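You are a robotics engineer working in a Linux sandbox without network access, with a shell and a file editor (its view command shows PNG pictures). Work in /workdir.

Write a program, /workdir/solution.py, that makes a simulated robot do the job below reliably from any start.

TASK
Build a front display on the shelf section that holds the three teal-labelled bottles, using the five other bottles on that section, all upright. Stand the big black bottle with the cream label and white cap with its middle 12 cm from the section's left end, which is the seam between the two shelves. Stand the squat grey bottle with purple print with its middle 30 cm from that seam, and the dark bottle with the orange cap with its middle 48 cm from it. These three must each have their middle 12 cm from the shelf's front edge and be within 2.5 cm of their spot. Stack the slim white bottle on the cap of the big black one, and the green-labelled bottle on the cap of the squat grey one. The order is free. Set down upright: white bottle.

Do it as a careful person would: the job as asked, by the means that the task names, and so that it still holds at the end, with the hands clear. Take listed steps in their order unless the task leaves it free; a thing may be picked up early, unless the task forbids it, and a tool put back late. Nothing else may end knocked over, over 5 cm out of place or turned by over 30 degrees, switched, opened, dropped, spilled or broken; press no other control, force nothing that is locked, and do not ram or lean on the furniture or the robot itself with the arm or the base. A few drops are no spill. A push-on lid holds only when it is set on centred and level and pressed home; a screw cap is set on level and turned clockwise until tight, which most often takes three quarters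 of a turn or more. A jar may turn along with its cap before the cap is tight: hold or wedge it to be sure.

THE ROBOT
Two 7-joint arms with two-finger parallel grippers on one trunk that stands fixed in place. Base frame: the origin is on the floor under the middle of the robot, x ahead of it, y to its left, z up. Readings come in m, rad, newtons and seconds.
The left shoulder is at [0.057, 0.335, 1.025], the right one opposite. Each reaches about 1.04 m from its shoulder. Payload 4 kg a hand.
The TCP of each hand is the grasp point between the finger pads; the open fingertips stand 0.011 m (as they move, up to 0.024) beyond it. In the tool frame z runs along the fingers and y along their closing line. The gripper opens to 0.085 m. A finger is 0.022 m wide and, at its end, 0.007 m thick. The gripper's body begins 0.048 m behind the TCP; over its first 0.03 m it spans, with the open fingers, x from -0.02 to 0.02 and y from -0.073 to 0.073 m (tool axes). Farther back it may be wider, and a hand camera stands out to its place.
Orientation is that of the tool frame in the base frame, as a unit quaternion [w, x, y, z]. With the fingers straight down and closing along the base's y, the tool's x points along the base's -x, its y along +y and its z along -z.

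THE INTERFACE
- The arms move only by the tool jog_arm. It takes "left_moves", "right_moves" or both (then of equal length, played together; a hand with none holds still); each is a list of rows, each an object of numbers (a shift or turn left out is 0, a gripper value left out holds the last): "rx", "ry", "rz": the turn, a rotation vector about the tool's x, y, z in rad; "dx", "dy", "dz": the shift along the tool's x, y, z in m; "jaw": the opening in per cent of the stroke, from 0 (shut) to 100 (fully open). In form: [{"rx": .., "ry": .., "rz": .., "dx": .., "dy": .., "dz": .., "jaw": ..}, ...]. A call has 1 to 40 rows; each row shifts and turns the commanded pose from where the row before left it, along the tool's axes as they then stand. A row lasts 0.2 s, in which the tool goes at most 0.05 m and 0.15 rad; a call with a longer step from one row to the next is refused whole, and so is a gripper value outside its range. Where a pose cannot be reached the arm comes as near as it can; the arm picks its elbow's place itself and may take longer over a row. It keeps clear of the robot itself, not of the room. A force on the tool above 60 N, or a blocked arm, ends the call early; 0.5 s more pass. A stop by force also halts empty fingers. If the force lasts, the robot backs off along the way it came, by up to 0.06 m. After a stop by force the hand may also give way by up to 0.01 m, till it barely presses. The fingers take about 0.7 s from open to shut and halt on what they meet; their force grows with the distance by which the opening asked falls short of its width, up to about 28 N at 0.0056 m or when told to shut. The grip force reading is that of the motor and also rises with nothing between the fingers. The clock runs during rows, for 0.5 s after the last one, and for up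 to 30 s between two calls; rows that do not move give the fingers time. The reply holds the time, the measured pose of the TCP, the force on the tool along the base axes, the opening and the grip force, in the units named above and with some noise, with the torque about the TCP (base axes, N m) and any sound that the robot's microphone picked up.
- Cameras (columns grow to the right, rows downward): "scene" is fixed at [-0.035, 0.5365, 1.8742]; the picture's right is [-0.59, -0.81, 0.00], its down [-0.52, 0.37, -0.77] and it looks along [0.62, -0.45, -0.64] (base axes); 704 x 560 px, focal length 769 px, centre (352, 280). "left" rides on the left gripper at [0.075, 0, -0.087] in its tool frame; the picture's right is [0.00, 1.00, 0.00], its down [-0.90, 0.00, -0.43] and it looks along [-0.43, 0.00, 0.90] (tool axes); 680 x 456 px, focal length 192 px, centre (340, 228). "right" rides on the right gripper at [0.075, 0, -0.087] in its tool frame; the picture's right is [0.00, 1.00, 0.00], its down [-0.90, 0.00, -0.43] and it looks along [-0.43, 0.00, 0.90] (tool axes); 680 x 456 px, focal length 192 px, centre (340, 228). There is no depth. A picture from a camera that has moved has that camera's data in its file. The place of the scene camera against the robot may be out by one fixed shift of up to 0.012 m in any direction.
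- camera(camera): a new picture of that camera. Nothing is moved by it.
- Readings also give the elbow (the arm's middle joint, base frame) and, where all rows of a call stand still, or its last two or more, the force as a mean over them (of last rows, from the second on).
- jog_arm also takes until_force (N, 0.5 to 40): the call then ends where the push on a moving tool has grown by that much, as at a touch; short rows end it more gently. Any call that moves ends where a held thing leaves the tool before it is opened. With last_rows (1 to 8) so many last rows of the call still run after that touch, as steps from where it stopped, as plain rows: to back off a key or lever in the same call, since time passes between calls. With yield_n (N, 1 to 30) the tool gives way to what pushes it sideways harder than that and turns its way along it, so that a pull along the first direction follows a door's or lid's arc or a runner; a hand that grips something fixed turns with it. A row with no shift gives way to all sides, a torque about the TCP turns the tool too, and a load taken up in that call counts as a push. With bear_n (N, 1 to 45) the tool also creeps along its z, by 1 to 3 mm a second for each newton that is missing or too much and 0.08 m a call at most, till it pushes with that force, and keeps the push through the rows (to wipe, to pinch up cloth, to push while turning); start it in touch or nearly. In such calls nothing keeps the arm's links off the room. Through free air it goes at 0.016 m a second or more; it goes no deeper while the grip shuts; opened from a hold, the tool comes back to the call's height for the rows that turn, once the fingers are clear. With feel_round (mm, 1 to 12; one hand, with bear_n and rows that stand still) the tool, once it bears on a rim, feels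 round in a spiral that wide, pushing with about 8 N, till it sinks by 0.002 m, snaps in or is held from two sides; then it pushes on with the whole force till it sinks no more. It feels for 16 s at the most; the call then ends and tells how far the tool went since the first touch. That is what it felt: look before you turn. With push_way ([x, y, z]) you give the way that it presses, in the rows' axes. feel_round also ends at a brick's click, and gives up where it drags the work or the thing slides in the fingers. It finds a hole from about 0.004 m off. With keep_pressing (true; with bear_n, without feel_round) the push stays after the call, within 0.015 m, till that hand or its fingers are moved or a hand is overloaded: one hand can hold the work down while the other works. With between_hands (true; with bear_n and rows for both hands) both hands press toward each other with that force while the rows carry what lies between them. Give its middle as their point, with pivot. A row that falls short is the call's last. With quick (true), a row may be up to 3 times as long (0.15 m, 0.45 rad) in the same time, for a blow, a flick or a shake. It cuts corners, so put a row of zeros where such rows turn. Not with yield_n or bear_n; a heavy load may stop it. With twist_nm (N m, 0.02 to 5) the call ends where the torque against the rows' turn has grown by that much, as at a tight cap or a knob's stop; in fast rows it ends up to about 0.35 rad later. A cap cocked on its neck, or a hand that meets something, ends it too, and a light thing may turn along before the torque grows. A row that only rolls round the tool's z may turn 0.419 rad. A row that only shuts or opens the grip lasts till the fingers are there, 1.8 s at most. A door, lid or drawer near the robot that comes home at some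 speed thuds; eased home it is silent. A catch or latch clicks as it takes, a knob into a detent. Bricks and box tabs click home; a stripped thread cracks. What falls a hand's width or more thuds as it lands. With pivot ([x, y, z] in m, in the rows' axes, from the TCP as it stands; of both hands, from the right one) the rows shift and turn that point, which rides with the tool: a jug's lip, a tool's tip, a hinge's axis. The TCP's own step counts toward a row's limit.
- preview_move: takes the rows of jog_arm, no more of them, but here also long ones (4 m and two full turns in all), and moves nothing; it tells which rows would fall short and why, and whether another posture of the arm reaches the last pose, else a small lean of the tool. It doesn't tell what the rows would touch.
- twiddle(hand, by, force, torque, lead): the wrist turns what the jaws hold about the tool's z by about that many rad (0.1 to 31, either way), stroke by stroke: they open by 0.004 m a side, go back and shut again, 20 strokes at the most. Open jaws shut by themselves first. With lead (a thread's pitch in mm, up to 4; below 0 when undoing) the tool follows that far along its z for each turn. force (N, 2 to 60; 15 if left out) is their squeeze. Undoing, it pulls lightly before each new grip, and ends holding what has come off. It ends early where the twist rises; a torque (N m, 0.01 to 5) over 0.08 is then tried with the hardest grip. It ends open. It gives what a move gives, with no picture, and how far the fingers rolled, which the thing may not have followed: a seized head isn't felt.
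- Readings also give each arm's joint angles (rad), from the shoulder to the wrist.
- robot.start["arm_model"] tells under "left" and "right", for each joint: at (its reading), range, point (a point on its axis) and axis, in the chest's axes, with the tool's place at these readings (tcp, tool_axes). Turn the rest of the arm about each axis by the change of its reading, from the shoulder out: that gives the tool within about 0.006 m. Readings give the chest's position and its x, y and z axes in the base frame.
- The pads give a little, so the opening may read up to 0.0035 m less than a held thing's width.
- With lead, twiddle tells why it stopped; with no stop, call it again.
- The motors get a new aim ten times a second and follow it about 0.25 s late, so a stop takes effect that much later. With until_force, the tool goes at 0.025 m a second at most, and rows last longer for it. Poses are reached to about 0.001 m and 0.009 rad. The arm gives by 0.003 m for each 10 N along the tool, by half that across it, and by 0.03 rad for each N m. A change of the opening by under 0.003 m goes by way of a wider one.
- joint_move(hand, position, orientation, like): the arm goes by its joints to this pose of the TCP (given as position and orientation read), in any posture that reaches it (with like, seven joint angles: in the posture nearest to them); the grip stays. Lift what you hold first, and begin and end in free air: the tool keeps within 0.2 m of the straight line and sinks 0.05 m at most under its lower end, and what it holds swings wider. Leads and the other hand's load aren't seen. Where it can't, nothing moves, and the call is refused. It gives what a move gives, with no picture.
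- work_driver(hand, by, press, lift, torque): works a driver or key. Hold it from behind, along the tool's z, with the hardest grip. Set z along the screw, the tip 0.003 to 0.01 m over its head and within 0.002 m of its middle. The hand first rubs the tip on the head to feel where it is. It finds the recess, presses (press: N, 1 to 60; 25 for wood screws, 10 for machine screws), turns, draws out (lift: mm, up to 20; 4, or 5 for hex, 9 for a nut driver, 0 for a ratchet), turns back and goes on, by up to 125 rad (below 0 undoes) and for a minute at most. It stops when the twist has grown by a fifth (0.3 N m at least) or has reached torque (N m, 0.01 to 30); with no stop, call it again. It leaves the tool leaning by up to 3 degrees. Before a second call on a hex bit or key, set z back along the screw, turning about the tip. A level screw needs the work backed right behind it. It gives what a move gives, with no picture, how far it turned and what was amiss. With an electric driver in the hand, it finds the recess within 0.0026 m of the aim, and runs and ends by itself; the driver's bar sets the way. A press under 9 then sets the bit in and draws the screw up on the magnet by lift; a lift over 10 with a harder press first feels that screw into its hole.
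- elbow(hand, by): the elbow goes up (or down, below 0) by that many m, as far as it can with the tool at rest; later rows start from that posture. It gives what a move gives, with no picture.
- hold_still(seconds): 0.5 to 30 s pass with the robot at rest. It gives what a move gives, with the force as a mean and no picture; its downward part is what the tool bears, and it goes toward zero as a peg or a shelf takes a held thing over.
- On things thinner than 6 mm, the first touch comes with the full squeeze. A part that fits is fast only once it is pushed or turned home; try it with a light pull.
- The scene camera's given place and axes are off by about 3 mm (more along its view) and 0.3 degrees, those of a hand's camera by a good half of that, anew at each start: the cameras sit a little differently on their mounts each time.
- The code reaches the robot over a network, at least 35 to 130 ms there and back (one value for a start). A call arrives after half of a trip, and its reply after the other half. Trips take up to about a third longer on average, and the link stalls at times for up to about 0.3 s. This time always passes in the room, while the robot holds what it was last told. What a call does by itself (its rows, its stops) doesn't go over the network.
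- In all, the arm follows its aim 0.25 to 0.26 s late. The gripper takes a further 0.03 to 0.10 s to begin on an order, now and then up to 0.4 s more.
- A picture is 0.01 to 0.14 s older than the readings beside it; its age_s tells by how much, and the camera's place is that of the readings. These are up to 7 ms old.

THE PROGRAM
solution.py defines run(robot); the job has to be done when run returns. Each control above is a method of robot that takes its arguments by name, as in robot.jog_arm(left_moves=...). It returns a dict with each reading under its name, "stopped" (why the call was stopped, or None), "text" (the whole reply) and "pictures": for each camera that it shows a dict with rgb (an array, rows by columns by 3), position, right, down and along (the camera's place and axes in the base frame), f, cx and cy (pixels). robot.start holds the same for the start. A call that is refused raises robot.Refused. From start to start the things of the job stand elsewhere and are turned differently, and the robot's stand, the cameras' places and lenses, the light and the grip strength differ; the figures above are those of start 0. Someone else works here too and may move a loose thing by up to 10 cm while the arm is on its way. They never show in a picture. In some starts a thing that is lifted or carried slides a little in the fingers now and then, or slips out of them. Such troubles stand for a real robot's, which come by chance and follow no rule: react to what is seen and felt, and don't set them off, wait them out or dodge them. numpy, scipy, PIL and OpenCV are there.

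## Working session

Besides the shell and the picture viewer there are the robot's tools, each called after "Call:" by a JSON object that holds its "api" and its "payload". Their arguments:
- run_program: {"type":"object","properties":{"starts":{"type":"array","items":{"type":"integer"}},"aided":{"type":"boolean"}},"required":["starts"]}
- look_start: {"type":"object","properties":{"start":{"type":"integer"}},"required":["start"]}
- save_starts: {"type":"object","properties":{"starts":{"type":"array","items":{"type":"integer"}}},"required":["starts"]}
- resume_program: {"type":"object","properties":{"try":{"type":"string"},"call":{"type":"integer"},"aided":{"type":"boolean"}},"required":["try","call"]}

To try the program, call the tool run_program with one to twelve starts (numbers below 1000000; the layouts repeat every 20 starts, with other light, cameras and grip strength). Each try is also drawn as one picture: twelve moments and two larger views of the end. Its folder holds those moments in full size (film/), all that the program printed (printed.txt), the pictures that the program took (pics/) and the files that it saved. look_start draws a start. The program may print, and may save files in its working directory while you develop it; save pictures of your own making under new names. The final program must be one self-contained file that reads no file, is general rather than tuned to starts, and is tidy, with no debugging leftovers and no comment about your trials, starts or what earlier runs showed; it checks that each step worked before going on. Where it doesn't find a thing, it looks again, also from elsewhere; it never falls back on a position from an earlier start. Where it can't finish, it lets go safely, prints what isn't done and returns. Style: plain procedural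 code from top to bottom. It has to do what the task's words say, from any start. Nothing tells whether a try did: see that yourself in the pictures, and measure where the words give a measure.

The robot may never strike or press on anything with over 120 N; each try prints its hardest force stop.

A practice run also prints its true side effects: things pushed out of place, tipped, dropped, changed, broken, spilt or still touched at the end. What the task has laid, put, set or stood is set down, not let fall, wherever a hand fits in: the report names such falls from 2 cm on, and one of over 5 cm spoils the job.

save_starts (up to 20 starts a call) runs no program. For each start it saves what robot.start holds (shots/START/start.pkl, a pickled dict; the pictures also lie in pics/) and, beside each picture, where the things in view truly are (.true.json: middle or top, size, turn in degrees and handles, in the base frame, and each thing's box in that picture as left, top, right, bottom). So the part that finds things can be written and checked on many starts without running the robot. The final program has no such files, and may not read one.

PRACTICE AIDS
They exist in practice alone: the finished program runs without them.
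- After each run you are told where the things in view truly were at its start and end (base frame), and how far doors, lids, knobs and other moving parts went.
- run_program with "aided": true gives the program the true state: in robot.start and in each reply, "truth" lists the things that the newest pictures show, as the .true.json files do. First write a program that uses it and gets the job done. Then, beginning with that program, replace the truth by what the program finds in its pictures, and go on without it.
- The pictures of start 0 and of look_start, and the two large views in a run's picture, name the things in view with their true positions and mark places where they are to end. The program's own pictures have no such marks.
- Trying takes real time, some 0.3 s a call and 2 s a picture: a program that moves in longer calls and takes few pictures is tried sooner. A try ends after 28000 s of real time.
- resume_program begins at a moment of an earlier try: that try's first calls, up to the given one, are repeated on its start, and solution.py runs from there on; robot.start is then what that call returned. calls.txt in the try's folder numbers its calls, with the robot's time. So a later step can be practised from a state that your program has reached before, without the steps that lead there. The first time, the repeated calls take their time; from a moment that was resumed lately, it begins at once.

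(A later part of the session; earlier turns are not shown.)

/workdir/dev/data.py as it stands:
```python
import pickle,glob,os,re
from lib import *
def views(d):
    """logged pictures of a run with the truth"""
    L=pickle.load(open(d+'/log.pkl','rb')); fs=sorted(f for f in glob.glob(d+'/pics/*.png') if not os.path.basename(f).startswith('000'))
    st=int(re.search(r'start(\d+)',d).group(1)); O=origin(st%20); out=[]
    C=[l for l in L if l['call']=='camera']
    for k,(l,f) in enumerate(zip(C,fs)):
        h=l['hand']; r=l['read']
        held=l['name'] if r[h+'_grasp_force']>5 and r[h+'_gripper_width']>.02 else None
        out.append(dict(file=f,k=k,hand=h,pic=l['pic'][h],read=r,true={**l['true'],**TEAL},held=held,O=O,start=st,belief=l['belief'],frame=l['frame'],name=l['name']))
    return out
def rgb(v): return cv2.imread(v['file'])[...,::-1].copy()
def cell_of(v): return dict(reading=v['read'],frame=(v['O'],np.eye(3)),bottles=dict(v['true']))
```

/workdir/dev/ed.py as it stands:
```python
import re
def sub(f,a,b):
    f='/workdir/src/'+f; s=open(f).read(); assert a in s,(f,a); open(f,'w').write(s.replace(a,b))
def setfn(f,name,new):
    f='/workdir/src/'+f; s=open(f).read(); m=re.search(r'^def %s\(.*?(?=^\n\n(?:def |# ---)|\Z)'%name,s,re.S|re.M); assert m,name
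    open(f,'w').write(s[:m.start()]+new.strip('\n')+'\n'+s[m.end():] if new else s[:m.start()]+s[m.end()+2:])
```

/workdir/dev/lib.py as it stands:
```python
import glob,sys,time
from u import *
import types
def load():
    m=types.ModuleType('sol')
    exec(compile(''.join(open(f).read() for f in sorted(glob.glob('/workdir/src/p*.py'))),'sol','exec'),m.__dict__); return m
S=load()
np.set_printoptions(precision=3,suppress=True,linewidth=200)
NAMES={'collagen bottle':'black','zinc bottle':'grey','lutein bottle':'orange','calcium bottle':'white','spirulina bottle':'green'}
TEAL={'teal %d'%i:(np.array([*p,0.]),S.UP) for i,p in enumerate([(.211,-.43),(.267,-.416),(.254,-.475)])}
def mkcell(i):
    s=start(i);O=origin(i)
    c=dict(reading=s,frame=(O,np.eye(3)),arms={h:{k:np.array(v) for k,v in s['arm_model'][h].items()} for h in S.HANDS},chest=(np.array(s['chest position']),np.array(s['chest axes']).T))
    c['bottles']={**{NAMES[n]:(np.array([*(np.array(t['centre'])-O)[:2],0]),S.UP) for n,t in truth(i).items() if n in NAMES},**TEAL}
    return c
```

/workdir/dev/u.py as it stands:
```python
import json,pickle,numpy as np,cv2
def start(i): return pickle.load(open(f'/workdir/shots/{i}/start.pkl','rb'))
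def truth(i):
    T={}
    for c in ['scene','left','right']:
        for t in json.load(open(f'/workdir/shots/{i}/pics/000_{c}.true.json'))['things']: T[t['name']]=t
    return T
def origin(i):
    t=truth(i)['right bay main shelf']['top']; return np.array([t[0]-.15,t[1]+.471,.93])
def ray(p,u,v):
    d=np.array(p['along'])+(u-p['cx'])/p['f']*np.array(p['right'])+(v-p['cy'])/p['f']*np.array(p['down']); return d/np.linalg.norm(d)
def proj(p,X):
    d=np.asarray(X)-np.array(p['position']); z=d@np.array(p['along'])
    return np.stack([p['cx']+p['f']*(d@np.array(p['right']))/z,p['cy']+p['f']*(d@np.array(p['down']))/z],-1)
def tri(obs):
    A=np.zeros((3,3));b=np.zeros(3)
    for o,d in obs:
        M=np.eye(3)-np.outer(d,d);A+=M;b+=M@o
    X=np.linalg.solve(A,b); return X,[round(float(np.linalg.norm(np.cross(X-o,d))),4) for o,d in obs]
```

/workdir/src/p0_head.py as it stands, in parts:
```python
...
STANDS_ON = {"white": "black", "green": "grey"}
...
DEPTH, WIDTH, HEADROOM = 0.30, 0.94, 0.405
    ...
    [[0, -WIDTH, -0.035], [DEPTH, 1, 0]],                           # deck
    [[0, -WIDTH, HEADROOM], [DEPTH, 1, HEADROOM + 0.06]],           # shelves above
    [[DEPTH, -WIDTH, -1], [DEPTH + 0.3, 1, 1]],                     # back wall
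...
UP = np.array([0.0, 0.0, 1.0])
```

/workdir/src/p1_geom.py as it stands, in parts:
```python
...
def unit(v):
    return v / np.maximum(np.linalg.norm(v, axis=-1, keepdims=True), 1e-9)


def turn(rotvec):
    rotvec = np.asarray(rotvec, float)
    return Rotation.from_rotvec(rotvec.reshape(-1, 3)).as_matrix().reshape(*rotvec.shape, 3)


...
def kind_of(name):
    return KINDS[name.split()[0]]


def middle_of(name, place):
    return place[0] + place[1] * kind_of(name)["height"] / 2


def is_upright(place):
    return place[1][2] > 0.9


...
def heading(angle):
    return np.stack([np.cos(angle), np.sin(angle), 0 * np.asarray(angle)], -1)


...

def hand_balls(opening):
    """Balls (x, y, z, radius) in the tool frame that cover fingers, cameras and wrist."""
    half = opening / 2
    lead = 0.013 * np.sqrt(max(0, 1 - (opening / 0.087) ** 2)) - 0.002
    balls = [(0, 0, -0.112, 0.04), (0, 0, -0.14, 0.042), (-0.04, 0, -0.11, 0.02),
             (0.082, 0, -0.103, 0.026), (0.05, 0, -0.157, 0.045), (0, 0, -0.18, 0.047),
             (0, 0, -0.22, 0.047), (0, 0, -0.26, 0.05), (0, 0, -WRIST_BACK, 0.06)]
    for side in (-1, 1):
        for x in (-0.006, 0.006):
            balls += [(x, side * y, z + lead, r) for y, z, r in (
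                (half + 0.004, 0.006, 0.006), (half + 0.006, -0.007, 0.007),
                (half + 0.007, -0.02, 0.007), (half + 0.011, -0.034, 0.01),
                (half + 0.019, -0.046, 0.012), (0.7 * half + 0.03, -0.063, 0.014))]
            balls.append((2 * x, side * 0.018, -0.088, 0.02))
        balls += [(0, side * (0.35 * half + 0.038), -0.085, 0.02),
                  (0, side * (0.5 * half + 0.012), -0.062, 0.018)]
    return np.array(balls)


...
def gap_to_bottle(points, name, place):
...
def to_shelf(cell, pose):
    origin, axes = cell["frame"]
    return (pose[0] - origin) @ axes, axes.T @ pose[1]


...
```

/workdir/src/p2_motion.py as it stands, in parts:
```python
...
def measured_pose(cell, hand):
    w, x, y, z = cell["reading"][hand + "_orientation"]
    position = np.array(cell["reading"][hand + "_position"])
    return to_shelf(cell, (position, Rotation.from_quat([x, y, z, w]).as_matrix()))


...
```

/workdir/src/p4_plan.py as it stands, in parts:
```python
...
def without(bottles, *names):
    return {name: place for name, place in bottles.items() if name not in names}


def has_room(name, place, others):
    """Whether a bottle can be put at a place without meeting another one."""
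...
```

```bash
cd /workdir/dev && python3 - <<'E'
from ed import *
import re
s=open('/workdir/src/p0_head.py').read()
s=re.sub(r'KINDS = \{.*?\n\}\n','''# The bottles. The cap is (radius, height of its lower rim). The colours are those of
# label, shoulder and cap, as shares of the shelf's white.
PALE, DARK = (0.95, 0.95, 0.95), (0.08, 0.09, 0.11)
KINDS = {
    "orange": dict(radius=0.0255, height=0.1005, label=(0.009, 0.068), shoulder=0.075, cap=(0.020, 0.087),
                   grip=0.046, colours=((0.72, 0.77, 0.75), DARK, (0.80, 0.45, 0.20))),
    "teal": dict(radius=0.0273, height=0.094, label=(0.011, 0.061), shoulder=0.067, cap=(0.0205, 0.080),
                 grip=0.044, colours=((0.24, 0.48, 0.53), DARK, PALE)),
    "black": dict(radius=0.031, height=0.1165, label=(0.006, 0.075), shoulder=0.084, cap=(0.025, 0.095),
                  grip=0.054, colours=((0.88, 0.86, 0.79), DARK, PALE)),
    "green": dict(radius=0.026, height=0.092, label=(0.007, 0.058), shoulder=0.065, cap=(0.0207, 0.074),
                  grip=0.042, colours=((0.28, 0.47, 0.36), PALE, PALE)),
    "grey": dict(radius=0.027, height=0.088, label=(0.015, 0.056), shoulder=0.060, cap=(0.0247, 0.070),
                 grip=0.040, colours=((0.62, 0.64, 0.71), (0.8, 0.8, 0.84), PALE)),
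    "white": dict(radius=0.0225, height=0.095, label=(0.009, 0.058), shoulder=0.066, cap=(0.0182, 0.078),
                  grip=0.044, colours=((0.78, 0.78, 0.78), PALE, PALE)),
}
NAMES = ("orange", "teal 1", "black", "green", "teal 2", "teal 3", "grey", "white")
''',s,flags=re.S)
s=s.replace("[DEPTH, 1, HEADROOM + 0.06]],           #","[DEPTH, 1, 1]],                         #")
open('/workdir/src/p0_head.py','w').write(s)
open('/workdir/src/p3_vision.py','w').write('''

# ---------------------------------------------------------------- pictures

def tones_of(colour):
    """Brightness, redness and blueness of white-balanced colours, on a log scale."""
    red, green, blue = np.moveaxis(np.log(np.float32(colour) + 0.12), -1, 0)
    return np.stack([(red + green + blue) / 3, red - green, blue - green], -1)


def edges_of(colour):
    """Each pixel's edge as a vector at twice its normal's angle, of length 1 at most."""
    smooth = cv2.GaussianBlur(np.sqrt(colour), (0, 0), 0.8)
    gx, gy = cv2.Sobel(smooth, -1, 1, 0) / 8, cv2.Sobel(smooth, -1, 0, 1) / 8
    xx, yy, xy = (gx * gx).mean(2), (gy * gy).mean(2), (gx * gy).mean(2)
    scale = 0.4 * (xx + yy) + 0.6 * cv2.dilate(xx + yy, np.ones((3, 3))) + 0.008 ** 2
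    return np.dstack([xx - yy, 2 * xy]) / scale[..., None]


def lines_of(colour):
    """How far each pixel is on a thin dark line."""
    grey = cv2.GaussianBlur(colour.max(2), (0, 0), 0.7)
    around = cv2.morphologyEx(grey, cv2.MORPH_CLOSE, np.ones((9, 9)))
    return cv2.GaussianBlur(np.sqrt(np.maximum(0, (around - grey) / (around + 0.2) - 0.04)), (0, 0), 1)


def project(view, points):
    """The pixels at which points appear."""
    seen = (points - view["eye"]) @ view["lens"]
    return seen[..., :2] / np.maximum(seen[..., 2:], 0.005)


def sample(image, pixels):
    """The image's values at pixels given in rows; zero outside the picture."""
    flat = np.float32(pixels).reshape(-1, pixels.shape[-2], 2)
    return cv2.remap(image, flat, None, cv2.INTER_LINEAR).reshape(pixels.shape[:-1] + image.shape[2:])


def blot(view, mask, points):
    """Clear the mask where the convex body with these corners appears."""
    ahead = points[(points - view["eye"]) @ view["lens"][:, 2] > 0.005]
    if len(ahead) > 2:
        cv2.fillConvexPoly(mask, cv2.convexHull(np.int32(project(view, ahead).round())), 0)


def placed(cell, view):
    """The view with its camera's place and projection in the present shelf frame."""
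    picture = view["picture"]
    axes = np.transpose([picture["right"], picture["down"], picture["along"]])
    eye, axes = to_shelf(cell, (np.array(picture["position"]), axes))
    inner = [[picture["f"], 0, 0], [0, picture["f"], 0], [picture["cx"] - 0.5, picture["cy"] - 0.5, 1]]
    return {**view, "eye": eye, "lens": axes @ inner}


def view_of(cell, hand, picture):
    """A hand camera's picture with the maps that are read from it."""
    colour = np.float32(picture["rgb"])
    grey = colour.mean(2)
    colour /= np.maximum(1, np.median(colour[grey >= np.percentile(grey, 65)], 0))
    view = placed(cell, dict(picture=picture, colour=colour, tones=tones_of(cv2.GaussianBlur(colour, (0, 0), 1)),
                             edges=edges_of(colour), free=np.ones_like(grey)))
    position, rotation = measured_pose(cell, hand)
    for part in gripper_parts(cell["reading"][hand + "_gripper_width"]):
        blot(view, view["free"], position + part @ rotation.T)
    return view


def gripper_parts(opening):
    """The corners, in the tool frame, of the gripper's parts that its camera sees."""
    half, lead = opening / 2, finger_lead(opening)
    outlines = [(0.012, [(half - 0.001, 0.014 + lead), (half + 0.009, 0.014 + lead),
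                         (half + 0.017, -0.028 + lead), (half - 0.001, -0.028 + lead)]),
                (0.02, [(half - 0.001, -0.03 + lead), (half + 0.027, -0.033 + lead),
                        (0.7 * half + 0.044, -0.075), (0.008, -0.085)]),
                (0.03, [(0, -0.062), (0.04, -0.062), (0.04, -0.095), (0, -0.095)])]
    return [np.array([(x, side * y, z) for y, z in outline for x in (-depth, depth)])
            for depth, outline in outlines for side in (-1, 1)]


def take_view(cell, hand):
    return view_of(cell, hand, cell["robot"].camera(camera=hand)["pictures"][hand])


def masked(view, bottles, beyond):
    """The view without what is hidden by the bottles that are nearer than a point."""
    free = view["free"].copy()
    for name, (foot, axis) in bottles.items():
        if np.linalg.norm(middle_of(name, (foot, axis)) - view["eye"]) < np.linalg.norm(beyond - view["eye"]):
            kind = kind_of(name)
            ring = turn(np.arange(16)[:, None] * np.pi / 8 * axis) @ unit(np.cross(axis, [0.6, 0, 0.8]))
            for radius, heights in ((kind["radius"], (0, kind["shoulder"] + 0.005)),
                                    (kind["cap"][0], (kind["shoulder"], kind["height"]))):
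                blot(view, free, np.vstack([foot + h * axis + (radius + 0.0025) * ring for h in heights]))
    return {**view, "free": free}


# ---------------------------------------------------------------- matching a bottle

def outline_of(kind):
    """Short pieces of a bottle's edges: (radius, height, share of the visible arc, width, length, end)."""
    radius, top, (cap, rim) = kind["radius"], kind["height"], kind["cap"]
    pieces = []
    arcs = [(cap - 0.0003, top - 0.0005, 20, 1), (cap, rim, 6, 0), (radius - 0.001, 0.002, 8, -1)]
    if abs(kind["colours"][0][1] - kind["colours"][1][1]) > 0.3:
        arcs.append((radius, kind["label"][1], 8, 0))
    for r, height, count, end in arcs:
        pieces += [(r, height, (2 * i + 1) / count - 1, 2 / count, 0, end) for i in range(count)]
    for r, low, high, count in ((radius, 0.004, kind["shoulder"], 9), (cap, rim, top, 3)):
        length = (high - low) / count
        pieces += [(r, low + (i + 0.5) * length, side, 0, length, 0) for i in range(count) for side in (-1, 1)]
    return np.float32(pieces).T


def patches_of(kind):
    """Spots on label, shoulder and cap, as (radius, height, share of the visible arc), and their tones."""
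    (low, high), (cap, rim) = kind["label"], kind["cap"]
    bands = [(kind["radius"], height, 0) for height in np.linspace(low + 0.006, high - 0.005, 3)]
    bands += [(kind["radius"] - 0.001, kind["shoulder"], 1), (cap, kind["height"] - 0.006, 2)]
    spots = [(r, height, share, part) for r, height, part in bands for share in (-0.65, -0.25, 0.25, 0.65)]
    return np.float32(spots).T[:3], tones_of([kind["colours"][spot[3]] for spot in spots])


def match_in_view(view, kind, feet, axes):
    """For each trial place: how well edges and colours agree, and the share that is in sight."""
    to_eye = view["eye"] - feet
    above = np.sum(to_eye * axes, -1, keepdims=True)
    facing = to_eye - above * axes
    away, facing = np.float32(np.linalg.norm(facing, axis=-1, keepdims=True)) + 1e-6, unit(facing)
    basis = np.float32(np.stack([facing, np.cross(axes, facing), axes, -to_eye], 1) @ view["lens"])

    def pixels(radius, height, angle):
        local = np.stack(np.broadcast_arrays(radius * np.cos(angle), radius * np.sin(angle), height, np.float32(1)), -1)
        seen = local @ basis
        return seen[..., :2] / np.maximum(seen[..., 2:], 0.005)

    radius, height, share, width, length, end = outline_of(kind)
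    span = np.where(end * (above - height) > 0, np.float32(np.pi), np.arccos(np.minimum(1, radius / away)))
    middle = pixels(radius, height, share * span)
    dx, dy = np.moveaxis(pixels(radius, height + length / 10, (share + width / 10) * span) - middle, -1, 0)
    square = dx * dx + dy * dy + 1e-12
    edge = sample(view["edges"], middle)
    agreement = (edge[..., 0] * (dy * dy - dx * dx) - 2 * edge[..., 1] * dx * dy) / square
    weight = square ** 0.25 * np.minimum(1, span)
    weight *= sample(view["free"], middle) / (weight.sum(1, keepdims=True) + 1e-9)
    in_sight = weight.sum(1)

    (radius, height, share), tones = patches_of(kind)
    span = np.arccos(np.minimum(1, radius / away))
    spots = pixels(radius, height, share * span)
    leeway = np.float32([0.45, 0.07, 0.07]) + np.float32([0, 0.6, 0.6]) * np.abs(tones)
    misfit = 1 - np.exp(-0.5 * np.square((sample(view["tones"], spots) - tones) / leeway).sum(-1))
    shown = sample(view["free"], spots) * (span > 1)
    misfit = (misfit * shown).sum(1) / (shown.sum(1) + 1)
    return (weight * agreement).sum(1) / (in_sight + 1e-6) - 0.5 * np.maximum(0, misfit - 0.2), in_sight


def match(views, name, feet, axes):
    """For each trial place: the score over all views, and the largest share in sight in one of them."""
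    axes = np.broadcast_to(axes, feet.shape)
    total, weight, most = np.zeros((3, len(feet)))
    for view in views:
        distance = np.linalg.norm(middle_of(name, (feet, axes)) - view["eye"], axis=1)
        near = np.flatnonzero(distance < SIGHT)
        for part in np.array_split(near, 1 + len(near) // 3000) if len(near) else ():
            score, in_sight = match_in_view(view, kind_of(name), feet[part], axes[part])
            in_sight *= np.clip((SIGHT - distance[part]) / 0.15, 0, 1)
            total[part] += score * in_sight
            weight[part] += in_sight
            most[part] = np.maximum(most[part], in_sight)
    return total / np.maximum(weight, 0.5 + 0.3 * weight), most


def grid_of(*ranges):
    return np.stack(np.meshgrid(*ranges, indexing="ij"), -1).reshape(-1, len(ranges))


def fit_bottle(views, name, place, others):
    """Shift a bottle's place by a little to fit the views: (score, share in sight, place)."""
    views = [masked(view, others, middle_of(name, place)) for view in views]
    for step, count in ((0.0015, 5), (0.0005, 2)):
        ticks = step * np.arange(-count, count + 1)
        trials = grid_of(ticks, ticks, [0] if is_upright(place) else 20 * ticks)
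        axes = turn(trials[:, 2:] * UP) @ place[1]
        feet = middle_of(name, place) + trials * [1, 1, 0] - axes * kind_of(name)["height"] / 2
        scores, in_sight = match(views, name, feet, axes)
        best = np.argmax(scores - 2 * np.linalg.norm(trials[:, :2], axis=1))
        place = feet[best], axes[best]
    return scores[best], in_sight[best], place


def trial_places(name, others, lying):
    """The places to try for a bottle: standing on the deck or on another bottle, or lying."""
    kind = kind_of(name)
    if lying:
        trials = grid_of(np.arange(0.01, DEPTH - 0.015, 0.007), np.arange(0.15, -WIDTH, -0.007), np.arange(0, 6.2, 0.26))
        axes = heading(trials[:, 2])
        return trials * [1, 1, 0] + kind["radius"] * UP - axes * kind["height"] / 2, axes
    feet = [grid_of(np.arange(0.012, DEPTH - 0.015, 0.004), np.arange(0.15, -WIDTH, -0.004), [0])]
    base = STANDS_ON.get(name)
    if base in others and is_upright(others[base]):
        ticks = np.arange(-0.021, 0.022, 0.003)
        feet.append(others[base][0] + grid_of(ticks, ticks, [kind_of(base)["height"]]))
    feet = np.vstack(feet)
    return feet, np.broadcast_to(UP, feet.shape)


def search_bottle(views, name, others, lying=False):
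    """The place on the section that fits a bottle best: (score, share in sight, place)."""
    feet, axes = trial_places(name, others, lying)
    vacant = np.ones(len(feet), bool)
    for other, place in others.items():
        vacant &= gap_to_bottle(middle_of(name, (feet, axes)), other, place) > kind_of(name)["radius"] - 0.007
    feet, axes = feet[vacant], axes[vacant]
    soft = [{**masked(view, others, 9 * UP), "edges": 1.5 * cv2.GaussianBlur(view["edges"], (0, 0), 1.2)} for view in views]
    scores, fits = match(soft, name, feet, axes)[0], []
    for _ in range(8):
        best = scores.argmax()
        fits.append(fit_bottle(views, name, (feet[best], axes[best]), others))
        scores[np.linalg.norm(feet - feet[best], axis=1) < 0.012] = -1
    return max(fits, key=lambda fit: fit[0])


SIGHT = 0.65
''')
sub('p1_geom.py','''def hand_balls(opening):''','''def finger_lead(opening):
    """How far the fingertips have swung forward at this opening."""
    return 0.013 * np.sqrt(max(0, 1 - (opening / 0.087) ** 2)) - 0.002


def hand_balls(opening):''')
sub('p1_geom.py','''    half = opening / 2
    lead = 0.013 * np.sqrt(max(0, 1 - (opening / 0.087) ** 2)) - 0.002
''','''    half, lead = opening / 2, finger_lead(opening)
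''')
E
sed -i "s/'teal %d'%i:/'teal %d'%(i+1):/" lib.py
cat >> data.py <<'E'
def mk(v):
    return S.view_of(cell_of(v),v['hand'],{**v['pic'],'rgb':rgb(v)})
def draw(w,B,col=(0,255,0),im=None,sc=1):
    if im is None:
        im=np.clip(w['colour'][...,::-1]*190,0,255).astype(np.uint8).copy(); im[w['free']==0,2]+=50
        im=cv2.resize(im,None,fx=sc,fy=sc,interpolation=cv2.INTER_CUBIC)
    for n,(f,ax) in B.items():
        r,h,sh,wd,ln,end=S.outline_of(S.kind_of(n)); t=w['eye']-f; ab=t@ax; e=t-ab*ax; aw=np.linalg.norm(e); e/=aw
        a=sh*np.where(end*(ab-h)>0,np.pi,np.arccos(np.minimum(1,r/aw)))
        for p in S.project(w,f+(r*np.cos(a))[:,None]*e+(r*np.sin(a))[:,None]*np.cross(ax,e)+h[:,None]*ax):
            if abs(p).max()<2000: cv2.circle(im,tuple(np.int32((p+.5)*sc).tolist()),1,col,-1)
    return im
def sheet(ims,cols=2):
    while len(ims)%cols: ims.append(ims[0]*0)
    cv2.imwrite('/tmp/m.png',np.vstack([np.hstack(ims[i:i+cols]) for i in range(0,len(ims),cols)]))
E
python3 - <<'E'
from data import *
V=views('../runs/006_start4');W=views('../runs/006_start7')
k=[i for i,v in enumerate(W) if v['held']=='white']
sheet([draw(mk(v),v['true']) for v in (V[3],V[9],W[10],W[k[-3]],W[k[-2]],W[k[-1]+2])])
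E
```

```text
(no output)
```

View /tmp/m.png

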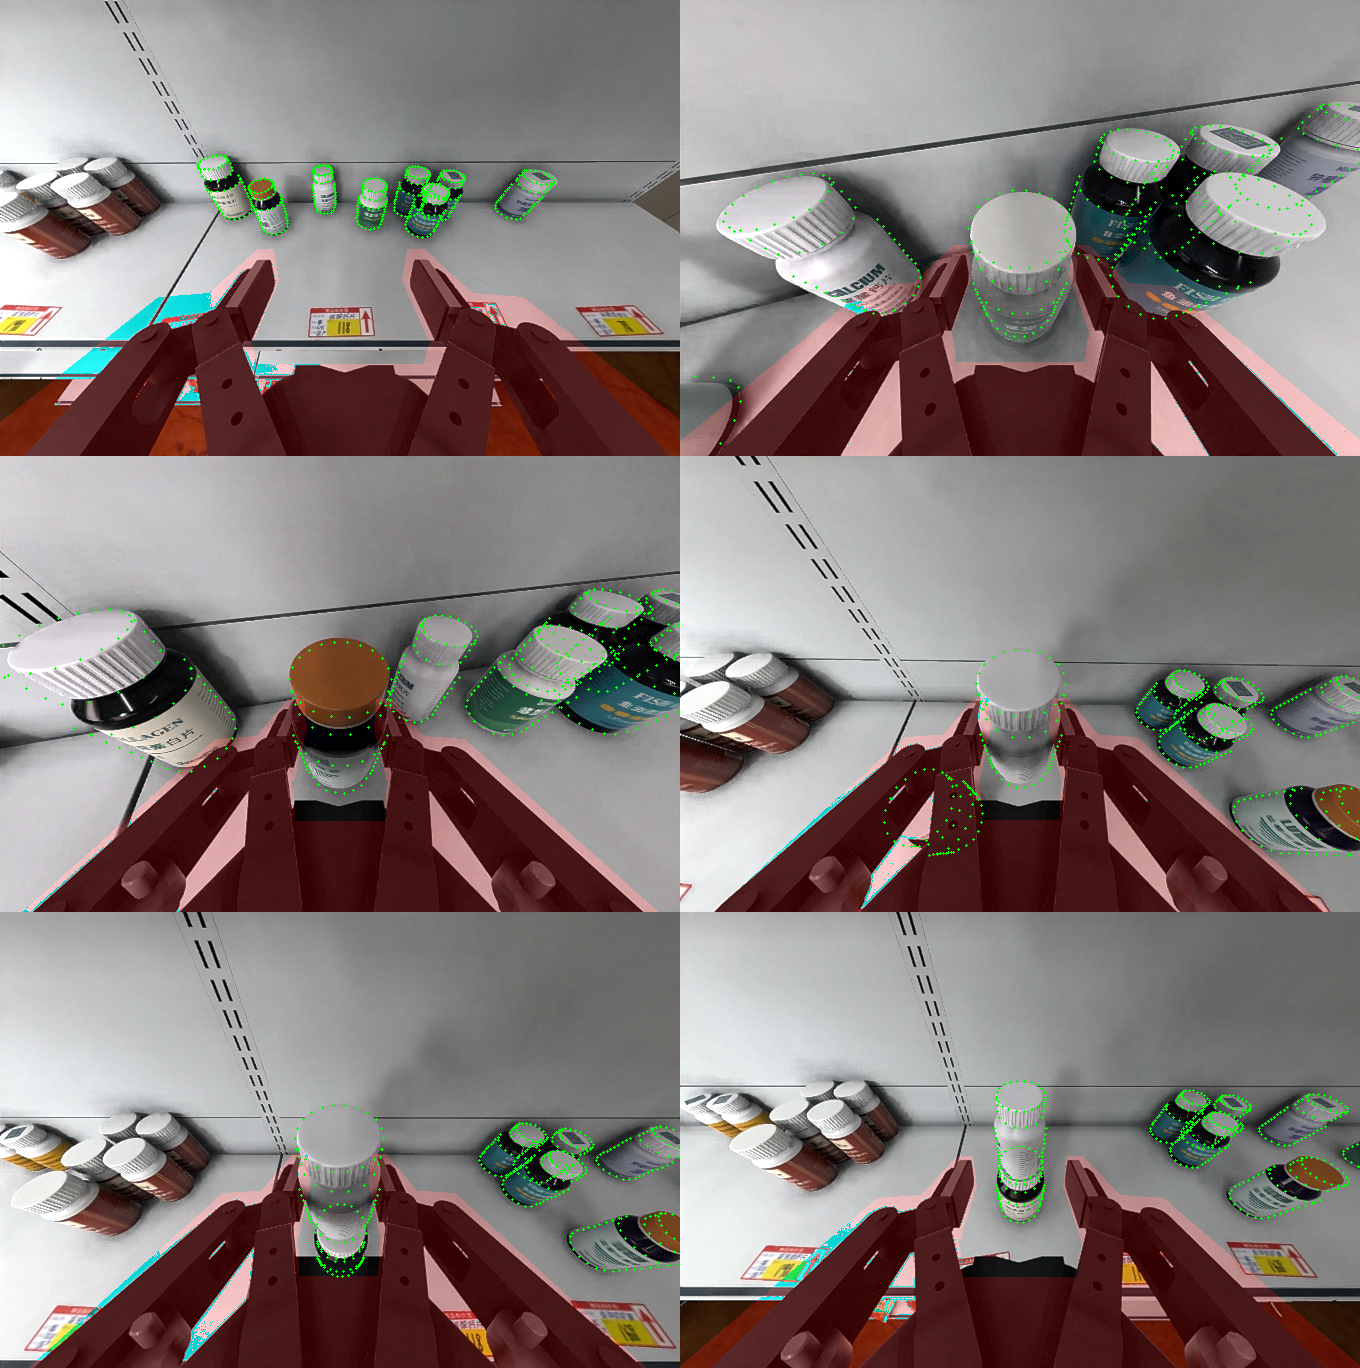

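```bash
cd /workdir/dev && python3 - <<'E'
from data import *
from scipy.spatial.transform import Rotation as Rt
M=[]
for i in range(20):
    s=start(i)
    for h in S.HANDS:
        w,x,y,z=s[h+'_orientation'];R=Rt.from_quat([x,y,z,w]).as_matrix();p=s['pictures'][h]
        M.append([*((p['position']-np.array(s[h+'_position']))@R),*(p['along']@R),p['f'],*p['rgb'].shape[:2]])
M=np.array(M);print(M.min(0),M.max(0),M[8],M[14],sep='\n')
V=views('../runs/006_start4');W=views('../runs/006_start7')
def tr(*o):
    ob=[]
    for v,(a,b) in zip((V[2],W[3]),o):
        P,R=S.measured_pose(cell_of(v),'left'); ob.append(((v['pic']['position']-v['O']-P)@R,ray(v['pic'],a,b)@R))
    for q,d in ob: print([ (q+d*(x-q[0])/d[0]).round(4).tolist() for x in (.011,.018,.03)])
    print(tri(ob))
tr((300,366),(298,346)); tr((150,324),(140,314)); tr((0,445),(0,450)); tr((205,314),(200,309))
E
```

```text
[  0.074  -0.001  -0.088  -0.432  -0.001   0.902 192.4   456.    680.   ]
[  0.076   0.001  -0.087  -0.429   0.003   0.903 192.4   456.    680.   ]
[  0.076   0.     -0.088  -0.432   0.      0.902 192.4   456.    680.   ]
[  0.074  -0.     -0.087  -0.43   -0.001   0.903 192.4   456.    680.   ]
[[0.011, -0.0125, -0.0522], [0.018, -0.0111, -0.056], [0.03, -0.0088, -0.0627]]
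[[0.011, -0.0144, -0.0453], [0.018, -0.0128, -0.0498], [0.03, -0.0102, -0.0575]]
(array([ 0.084,  0.002, -0.092]), [0.0001, 0.0001])
[[0.011, -0.0722, -0.0373], [0.018, -0.0644, -0.0428], [0.03, -0.0509, -0.0522]]
[[0.011, -0.0801, -0.0321], [0.018, -0.0714, -0.0381], [0.03, -0.0565, -0.0483]]
(array([ 0.078,  0.003, -0.089]), [0.0003, 0.0003])
[[0.011, -0.0786, -0.0691], [0.018, -0.07, -0.0711], [0.03, -0.0554, -0.0746]]
[[0.011, -0.0773, -0.0691], [0.018, -0.0689, -0.071], [0.03, -0.0545, -0.0743]]
(array([ 0.043, -0.04 , -0.078]), [0.0003, 0.0003])
[[0.011, -0.0542, -0.0328], [0.018, -0.0483, -0.0387], [0.03, -0.0382, -0.049]]
[[0.011, -0.0577, -0.0297], [0.018, -0.0515, -0.0359], [0.03, -0.0407, -0.0466]]
(array([ 0.081,  0.005, -0.092]), [0.0003, 0.0003])
```

```bash
cd /workdir/dev && python3 - <<'E'
from ed import *
setfn('p3_vision.py','gripper_parts','''
def gripper_parts(opening):
    """The corners, in the tool frame, of the gripper's parts that its camera sees."""
    half, lead = opening / 2 - 0.001, finger_lead(opening)
    tip, knuckle = lead + 0.015, lead - 0.029
    pad = 0.012, [(half, tip), (half + 0.01, tip), (half + 0.018, knuckle), (half, knuckle)]
    outer_link = 0.012, [(half, knuckle), (half + 0.038, knuckle), (0.6 * half + 0.056, -0.075), (half, -0.075)]
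    inner_link = 0.02, [(half, knuckle - 0.002), (half + 0.01, knuckle - 0.002), (0.03, -0.085), (0.007, -0.085)]
    palm = 0.03, [(0, -0.056), (0.04, -0.056), (0.04, -0.095), (0, -0.095)]
    return [np.array([(x, side * y, z) for y, z in outline for x in (-depth, depth)])
            for depth, outline in (pad, outer_link, inner_link, palm) for side in (-1, 1)]
''')
E
sed -i 's/im\[w\[.free.\]==0,2\]+=50/im[w["free"]==0,2]|=48/' data.py
cat > v1.py <<'E'
from data import *
for d in sys.argv[1:]:
    V=[v for v in views(d)[:6] if v['name'] is None]; W=[mk(v) for v in V]; B={}; t=time.time(); o=[]
    for n in S.NAMES:
        s,seen,p=S.search_bottle(W,n,B); B[n]=p
        e=min((p[0]-q[0] for m,q in V[-1]['true'].items() if m[:4]==n[:4]),key=np.linalg.norm)
        o.append('%s %.2f e%.0f'%(n[:3],s,1000*np.linalg.norm(e)))
    t=time.time()-t
    print(d[-7:],len(V),' | '.join(o),'t%.0f'%t,'false:',' '.join('%.2f'%S.search_bottle(W,n,B)[0] for n in ('teal','green','grey','white')),flush=True)
E
export OMP_NUM_THREADS=1; python3 v1.py ../runs/006_start[1345] > o1 & python3 v1.py ../runs/006_start[6789] > o2; wait; cat o1 o2
```

```text
_start1 6 ora 0.49 e4 | tea 0.51 e4 | bla 0.50 e4 | gre 0.49 e4 | tea 0.50 e3 | tea 0.54 e4 | gre 0.53 e4 | whi 0.41 e4 t3 false: 0.04 0.07 0.13 0.12
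_start3 6 ora 0.49 e1 | tea 0.47 e2 | bla 0.51 e2 | gre 0.51 e2 | tea 0.52 e2 | tea 0.49 e3 | gre 0.52 e2 | whi 0.52 e2 t3 false: 0.01 0.05 0.16 0.14
_start4 6 ora 0.44 e2 | tea 0.49 e2 | bla 0.53 e2 | gre 0.41 e2 | tea 0.47 e1 | tea 0.53 e2 | gre 0.51 e0 | whi 0.47 e3 t3 false: 0.06 0.12 0.22 0.18
_start5 6 ora 0.47 e4 | tea 0.44 e2 | bla 0.44 e4 | gre 0.43 e3 | tea 0.44 e2 | tea 0.47 e4 | gre 0.50 e1 | whi 0.46 e4 t3 false: 0.04 0.08 0.18 0.15
_start6 6 ora 0.47 e2 | tea 0.52 e1 | bla 0.56 e2 | gre 0.49 e1 | tea 0.53 e1 | tea 0.55 e1 | gre 0.55 e1 | whi 0.49 e0 t3 false: 0.03 0.06 0.17 0.15
_start7 6 ora 0.43 e2 | tea 0.50 e2 | bla 0.49 e2 | gre 0.49 e2 | tea 0.55 e3 | tea 0.59 e2 | gre 0.51 e2 | whi 0.44 e2 t2 false: 0.02 0.06 0.16 0.16
_start8 6 ora 0.43 e3 | tea 0.45 e2 | bla 0.49 e4 | gre 0.42 e2 | tea 0.43 e4 | tea 0.44 e2 | gre 0.47 e4 | whi 0.47 e2 t3 false: 0.05 0.08 0.16 0.14
_start9 6 ora 0.48 e2 | tea 0.51 e1 | bla 0.52 e2 | gre 0.49 e1 | tea 0.54 e1 | tea 0.50 e2 | gre 0.54 e2 | whi 0.52 e1 t2 false: 0.04 0.08 0.16 0.15
```

```bash
cd /workdir/dev && cat > v2.py <<'E'
from data import *
R=[];rng=np.random.default_rng(0)
for d in sys.argv[2:]:
    for v in views(d)[2:]:
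        w=mk(v)
        for n,p in v['true'].items():
            if n==v['held']: continue
            oth=S.without(v['true'],n); dist=np.linalg.norm(S.middle_of(n,p)-w['eye'])
            if dist>.55: continue
            s,seen,q=S.fit_bottle([w],n,p,oth)
            if seen<.15: continue
            f=(p[0]+S.heading(rng.uniform(0,7))*rng.uniform(.02,.08),S.UP)
            fs,fseen,_=S.fit_bottle([w],n,f,oth) if S.has_room(n,f,oth) and f[0][0]<.28 else (0,0,0)
            R.append((d[-7:],v['k'],n,dist,seen,s,np.linalg.norm(q[0]-p[0]),fs,fseen,n==v['name']))
pickle.dump(R,open(sys.argv[1],'wb'))
E
export OMP_NUM_THREADS=1; python3 v2.py o1 ../runs/006_start[1345] & python3 v2.py o2 ../runs/006_start[6789]; wait; cat > v2s.py <<'E'
import pickle,numpy as np
np.set_printoptions(precision=2,suppress=True,linewidth=200)
R=pickle.load(open('o1','rb'))+pickle.load(open('o2','rb'));A=np.array([r[3:] for r in R])
for d0,d1 in((0,.13),(.13,.22),(.22,.35),(.35,.55)):
  for s0,s1 in((.15,.35),(.35,.55),(.55,.75),(.75,1.1)):
    m=(A[:,0]>d0)&(A[:,0]<=d1); a=A[m&(A[:,1]>s0)&(A[:,1]<=s1)]; f=A[m&(A[:,5]>s0)&(A[:,5]<=s1)]
    if len(a) and len(f): print((d0,d1),(s0,s1),len(a),'score',np.percentile(a[:,2],[0,2,10,50]),'err',1000*np.percentile(a[:,3],[50,95,100]),'false',np.percentile(f[:,4],[50,95,100]))
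for r in sorted((r for r in R if r[4]>.55),key=lambda r:r[5])[:14]: print(r[:3],np.array(r[3:7])*[1,1,1,1000],r[-1])
E
python3 v2s.py
```

```text
(0, 0.13) (0.15, 0.35) 1 score [0.19 0.19 0.19 0.19] err [3.5 3.5 3.5] false [0.11 0.16 0.17]
(0, 0.13) (0.35, 0.55) 2 score [0.24 0.24 0.25 0.26] err [7.79 8.1  8.14] false [0.09 0.18 0.2 ]
(0, 0.13) (0.75, 1.1) 92 score [0.13 0.15 0.24 0.45] err [1.58 4.96 9.22] false [-0.06  0.1   0.13]
(0.13, 0.22) (0.15, 0.35) 65 score [0.14 0.17 0.19 0.25] err [3.   7.47 9.3 ] false [0.06 0.17 0.26]
(0.13, 0.22) (0.35, 0.55) 74 score [0.2  0.21 0.27 0.37] err [ 2.92  6.67 10.31] false [0.05 0.14 0.15]
(0.13, 0.22) (0.55, 0.75) 103 score [0.27 0.28 0.36 0.54] err [2.24 5.65 7.21] false [-0.    0.16  0.28]
(0.13, 0.22) (0.75, 1.1) 308 score [0.28 0.34 0.4  0.52] err [2.12 5.59 9.62] false [-0.    0.16  0.31]
(0.22, 0.35) (0.15, 0.35) 130 score [0.08 0.13 0.17 0.26] err [2.98 8.69 9.71] false [0.05 0.16 0.21]
(0.22, 0.35) (0.35, 0.55) 259 score [0.1  0.19 0.3  0.4 ] err [ 2.92  8.76 12.02] false [0.05 0.2  0.34]
(0.22, 0.35) (0.55, 0.75) 282 score [0.19 0.36 0.43 0.55] err [ 2.69  8.23 10.4 ] false [0.01 0.18 0.33]
(0.22, 0.35) (0.75, 1.1) 700 score [0.21 0.38 0.46 0.57] err [ 2.55  7.5  11.67] false [0.   0.19 0.4 ]
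(0.35, 0.55) (0.15, 0.35) 121 score [0.08 0.09 0.14 0.24] err [ 4.72  9.92 11.67] false [0.05 0.15 0.17]
(0.35, 0.55) (0.35, 0.55) 189 score [0.08 0.15 0.26 0.37] err [ 3.54  8.16 10.26] false [0.04 0.16 0.17]
(0.35, 0.55) (0.55, 0.75) 245 score [0.25 0.32 0.41 0.54] err [ 3.5   8.74 11.67] false [-0.02  0.19  0.28]
(0.35, 0.55) (0.75, 1.1) 807 score [0.09 0.35 0.48 0.58] err [ 2.92  7.91 11.01] false [-0.03  0.18  0.51]
('_start8', 59, 'white') [0.47 1.   0.09 4.24] False
('_start9', 70, 'green') [0.12 0.89 0.13 5.  ] True
('_start8', 75, 'green') [0.12 1.   0.15 1.58] True
('_start5', 76, 'green') [0.12 0.99 0.15 4.92] True
('_start3', 39, 'green') [0.12 0.97 0.16 1.58] True
('_start9', 39, 'green') [0.12 1.   0.18 1.41] True
('_start3', 39, 'teal 1') [0.44 0.86 0.18 2.69] False
('_start8', 56, 'teal 1') [0.27 0.64 0.19 7.65] False
('_start8', 60, 'white') [0.34 1.   0.21 2.06] False
('_start4', 9, 'green') [0.12 0.94 0.21 2.55] True
('_start3', 38, 'teal 1') [0.45 0.84 0.21 8.51] False
('_start3', 40, 'teal 1') [0.49 0.87 0.22 8.51] False
('_start9', 77, 'green') [0.12 0.98 0.23 0.5 ] True
('_start3', 38, 'teal 2') [0.44 0.84 0.23 3.  ] False
```

```bash
cd /workdir/dev && cat > v3.py <<'E'
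from data import *
from scipy.optimize import minimize
def adj(v,w,x):
    p=dict(w['picture']); A=np.array([p['right'],p['down'],p['along']]).T
    p['position']=p['position']+A@x[:3]/1000; A=A@S.turn(x[3:6]*.003); p['right'],p['down'],p['along']=A.T; p['f']*=1+x[6]/300
    return S.placed(cell_of(v),{**w,'picture':p})
out={}
for d in sys.argv[2:]:
  for h in S.HANDS:
    V=[v for v in views(d)[2:] if v['hand']==h]; V=[V[i] for i in np.linspace(0,len(V)-1,10).astype(int)]; J=[]
    for v in V:
        w=mk(v)
        for n,p in v['true'].items():
            m=S.masked(w,S.without(v['true'],n),S.middle_of(n,p))
            if S.match([m],n,p[0][None],p[1])[1][0]>.6: J.append((v,m,n,p,cv2.GaussianBlur(w['edges'],(0,0),2)))
    def f(x,soft): return -np.mean([S.match_in_view(adj(v,{**w,'edges':e} if soft else w,x),S.kind_of(n),p[0][None],p[1][None])[0][0] for v,w,n,p,e in J])
    x=np.zeros(7)
    for soft in (1,0): x=minimize(lambda x:100*f(x,soft),x,method='BFGS',options=dict(eps=.15,maxiter=15)).x
    print(d[-7:],h,len(J),x.round(1),'%.2f -> %.2f'%(-f(0*x,0),-f(x,0)),flush=True); out[d,h]=x
pickle.dump(out,open(sys.argv[1],'wb'))
E
export OMP_NUM_THREADS=1; python3 v3.py cal1.pkl ../runs/006_start[1345] >o1 & python3 v3.py cal2.pkl ../runs/006_start[6789] >o2; wait; cat o1 o2
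```

```text
_start1 left 40 [ 1.3  1.4 -0.6 -1.7 -0.7  0.4  0.2] 0.24 -> 0.52
_start1 right 49 [-1.2  0.2 -0.2 -1.1 -0.6  0.1 -0.2] 0.39 -> 0.52
_start3 left 43 [-0.  -2.2 -2.5 -0.5  0.5  0.3 -0.9] 0.29 -> 0.54
_start3 right 38 [ 0.  -1.4  0.4 -2.3  1.   0.2 -1.1] 0.49 -> 0.54
_start4 left 42 [-1.6 -1.8  2.4 -1.3  0.1  0.4  1. ] 0.29 -> 0.53
_start4 right 47 [ 0.3  0.1 -1.8 -1.4  0.1 -0.1 -0.6] 0.41 -> 0.52
_start5 left 41 [-2.6 -1.2 -2.4  0.3 -1.2 -0.8 -0.7] 0.19 -> 0.51
_start5 right 48 [ 1.3 -0.2 -3.1 -1.7 -1.2  0.1 -1.3] 0.31 -> 0.51
_start6 left 43 [ 0.7 -0.3  0.8  0.  -0.2 -0.4  0.4] 0.52 -> 0.56
_start6 right 46 [ 0.4  0.3  0.8 -1.5 -0.7 -0.2  0.5] 0.39 -> 0.52
_start7 left 43 [ 0.8  1.  -3.6 -0.2 -0.9 -0.7 -1.2] 0.30 -> 0.54
_start7 right 32 [ 1.  -1.1  0.7 -0.6  0.2  0.8  0.7] 0.39 -> 0.50
_start8 left 49 [-0.3  0.1 -0.5 -0.5 -0.1  0.  -0.1] 0.51 -> 0.53
_start8 right 47 [-0.8  1.7  3.  -0.8 -1.1 -1.6  0.8] 0.16 -> 0.47
_start9 left 47 [-0.5 -1.  -1.2 -0.  -0.4 -0.6 -0.3] 0.37 -> 0.50
_start9 right 37 [-0.3 -0.7  1.4 -0.9 -1.2 -0.7  0.1] 0.42 -> 0.52
```

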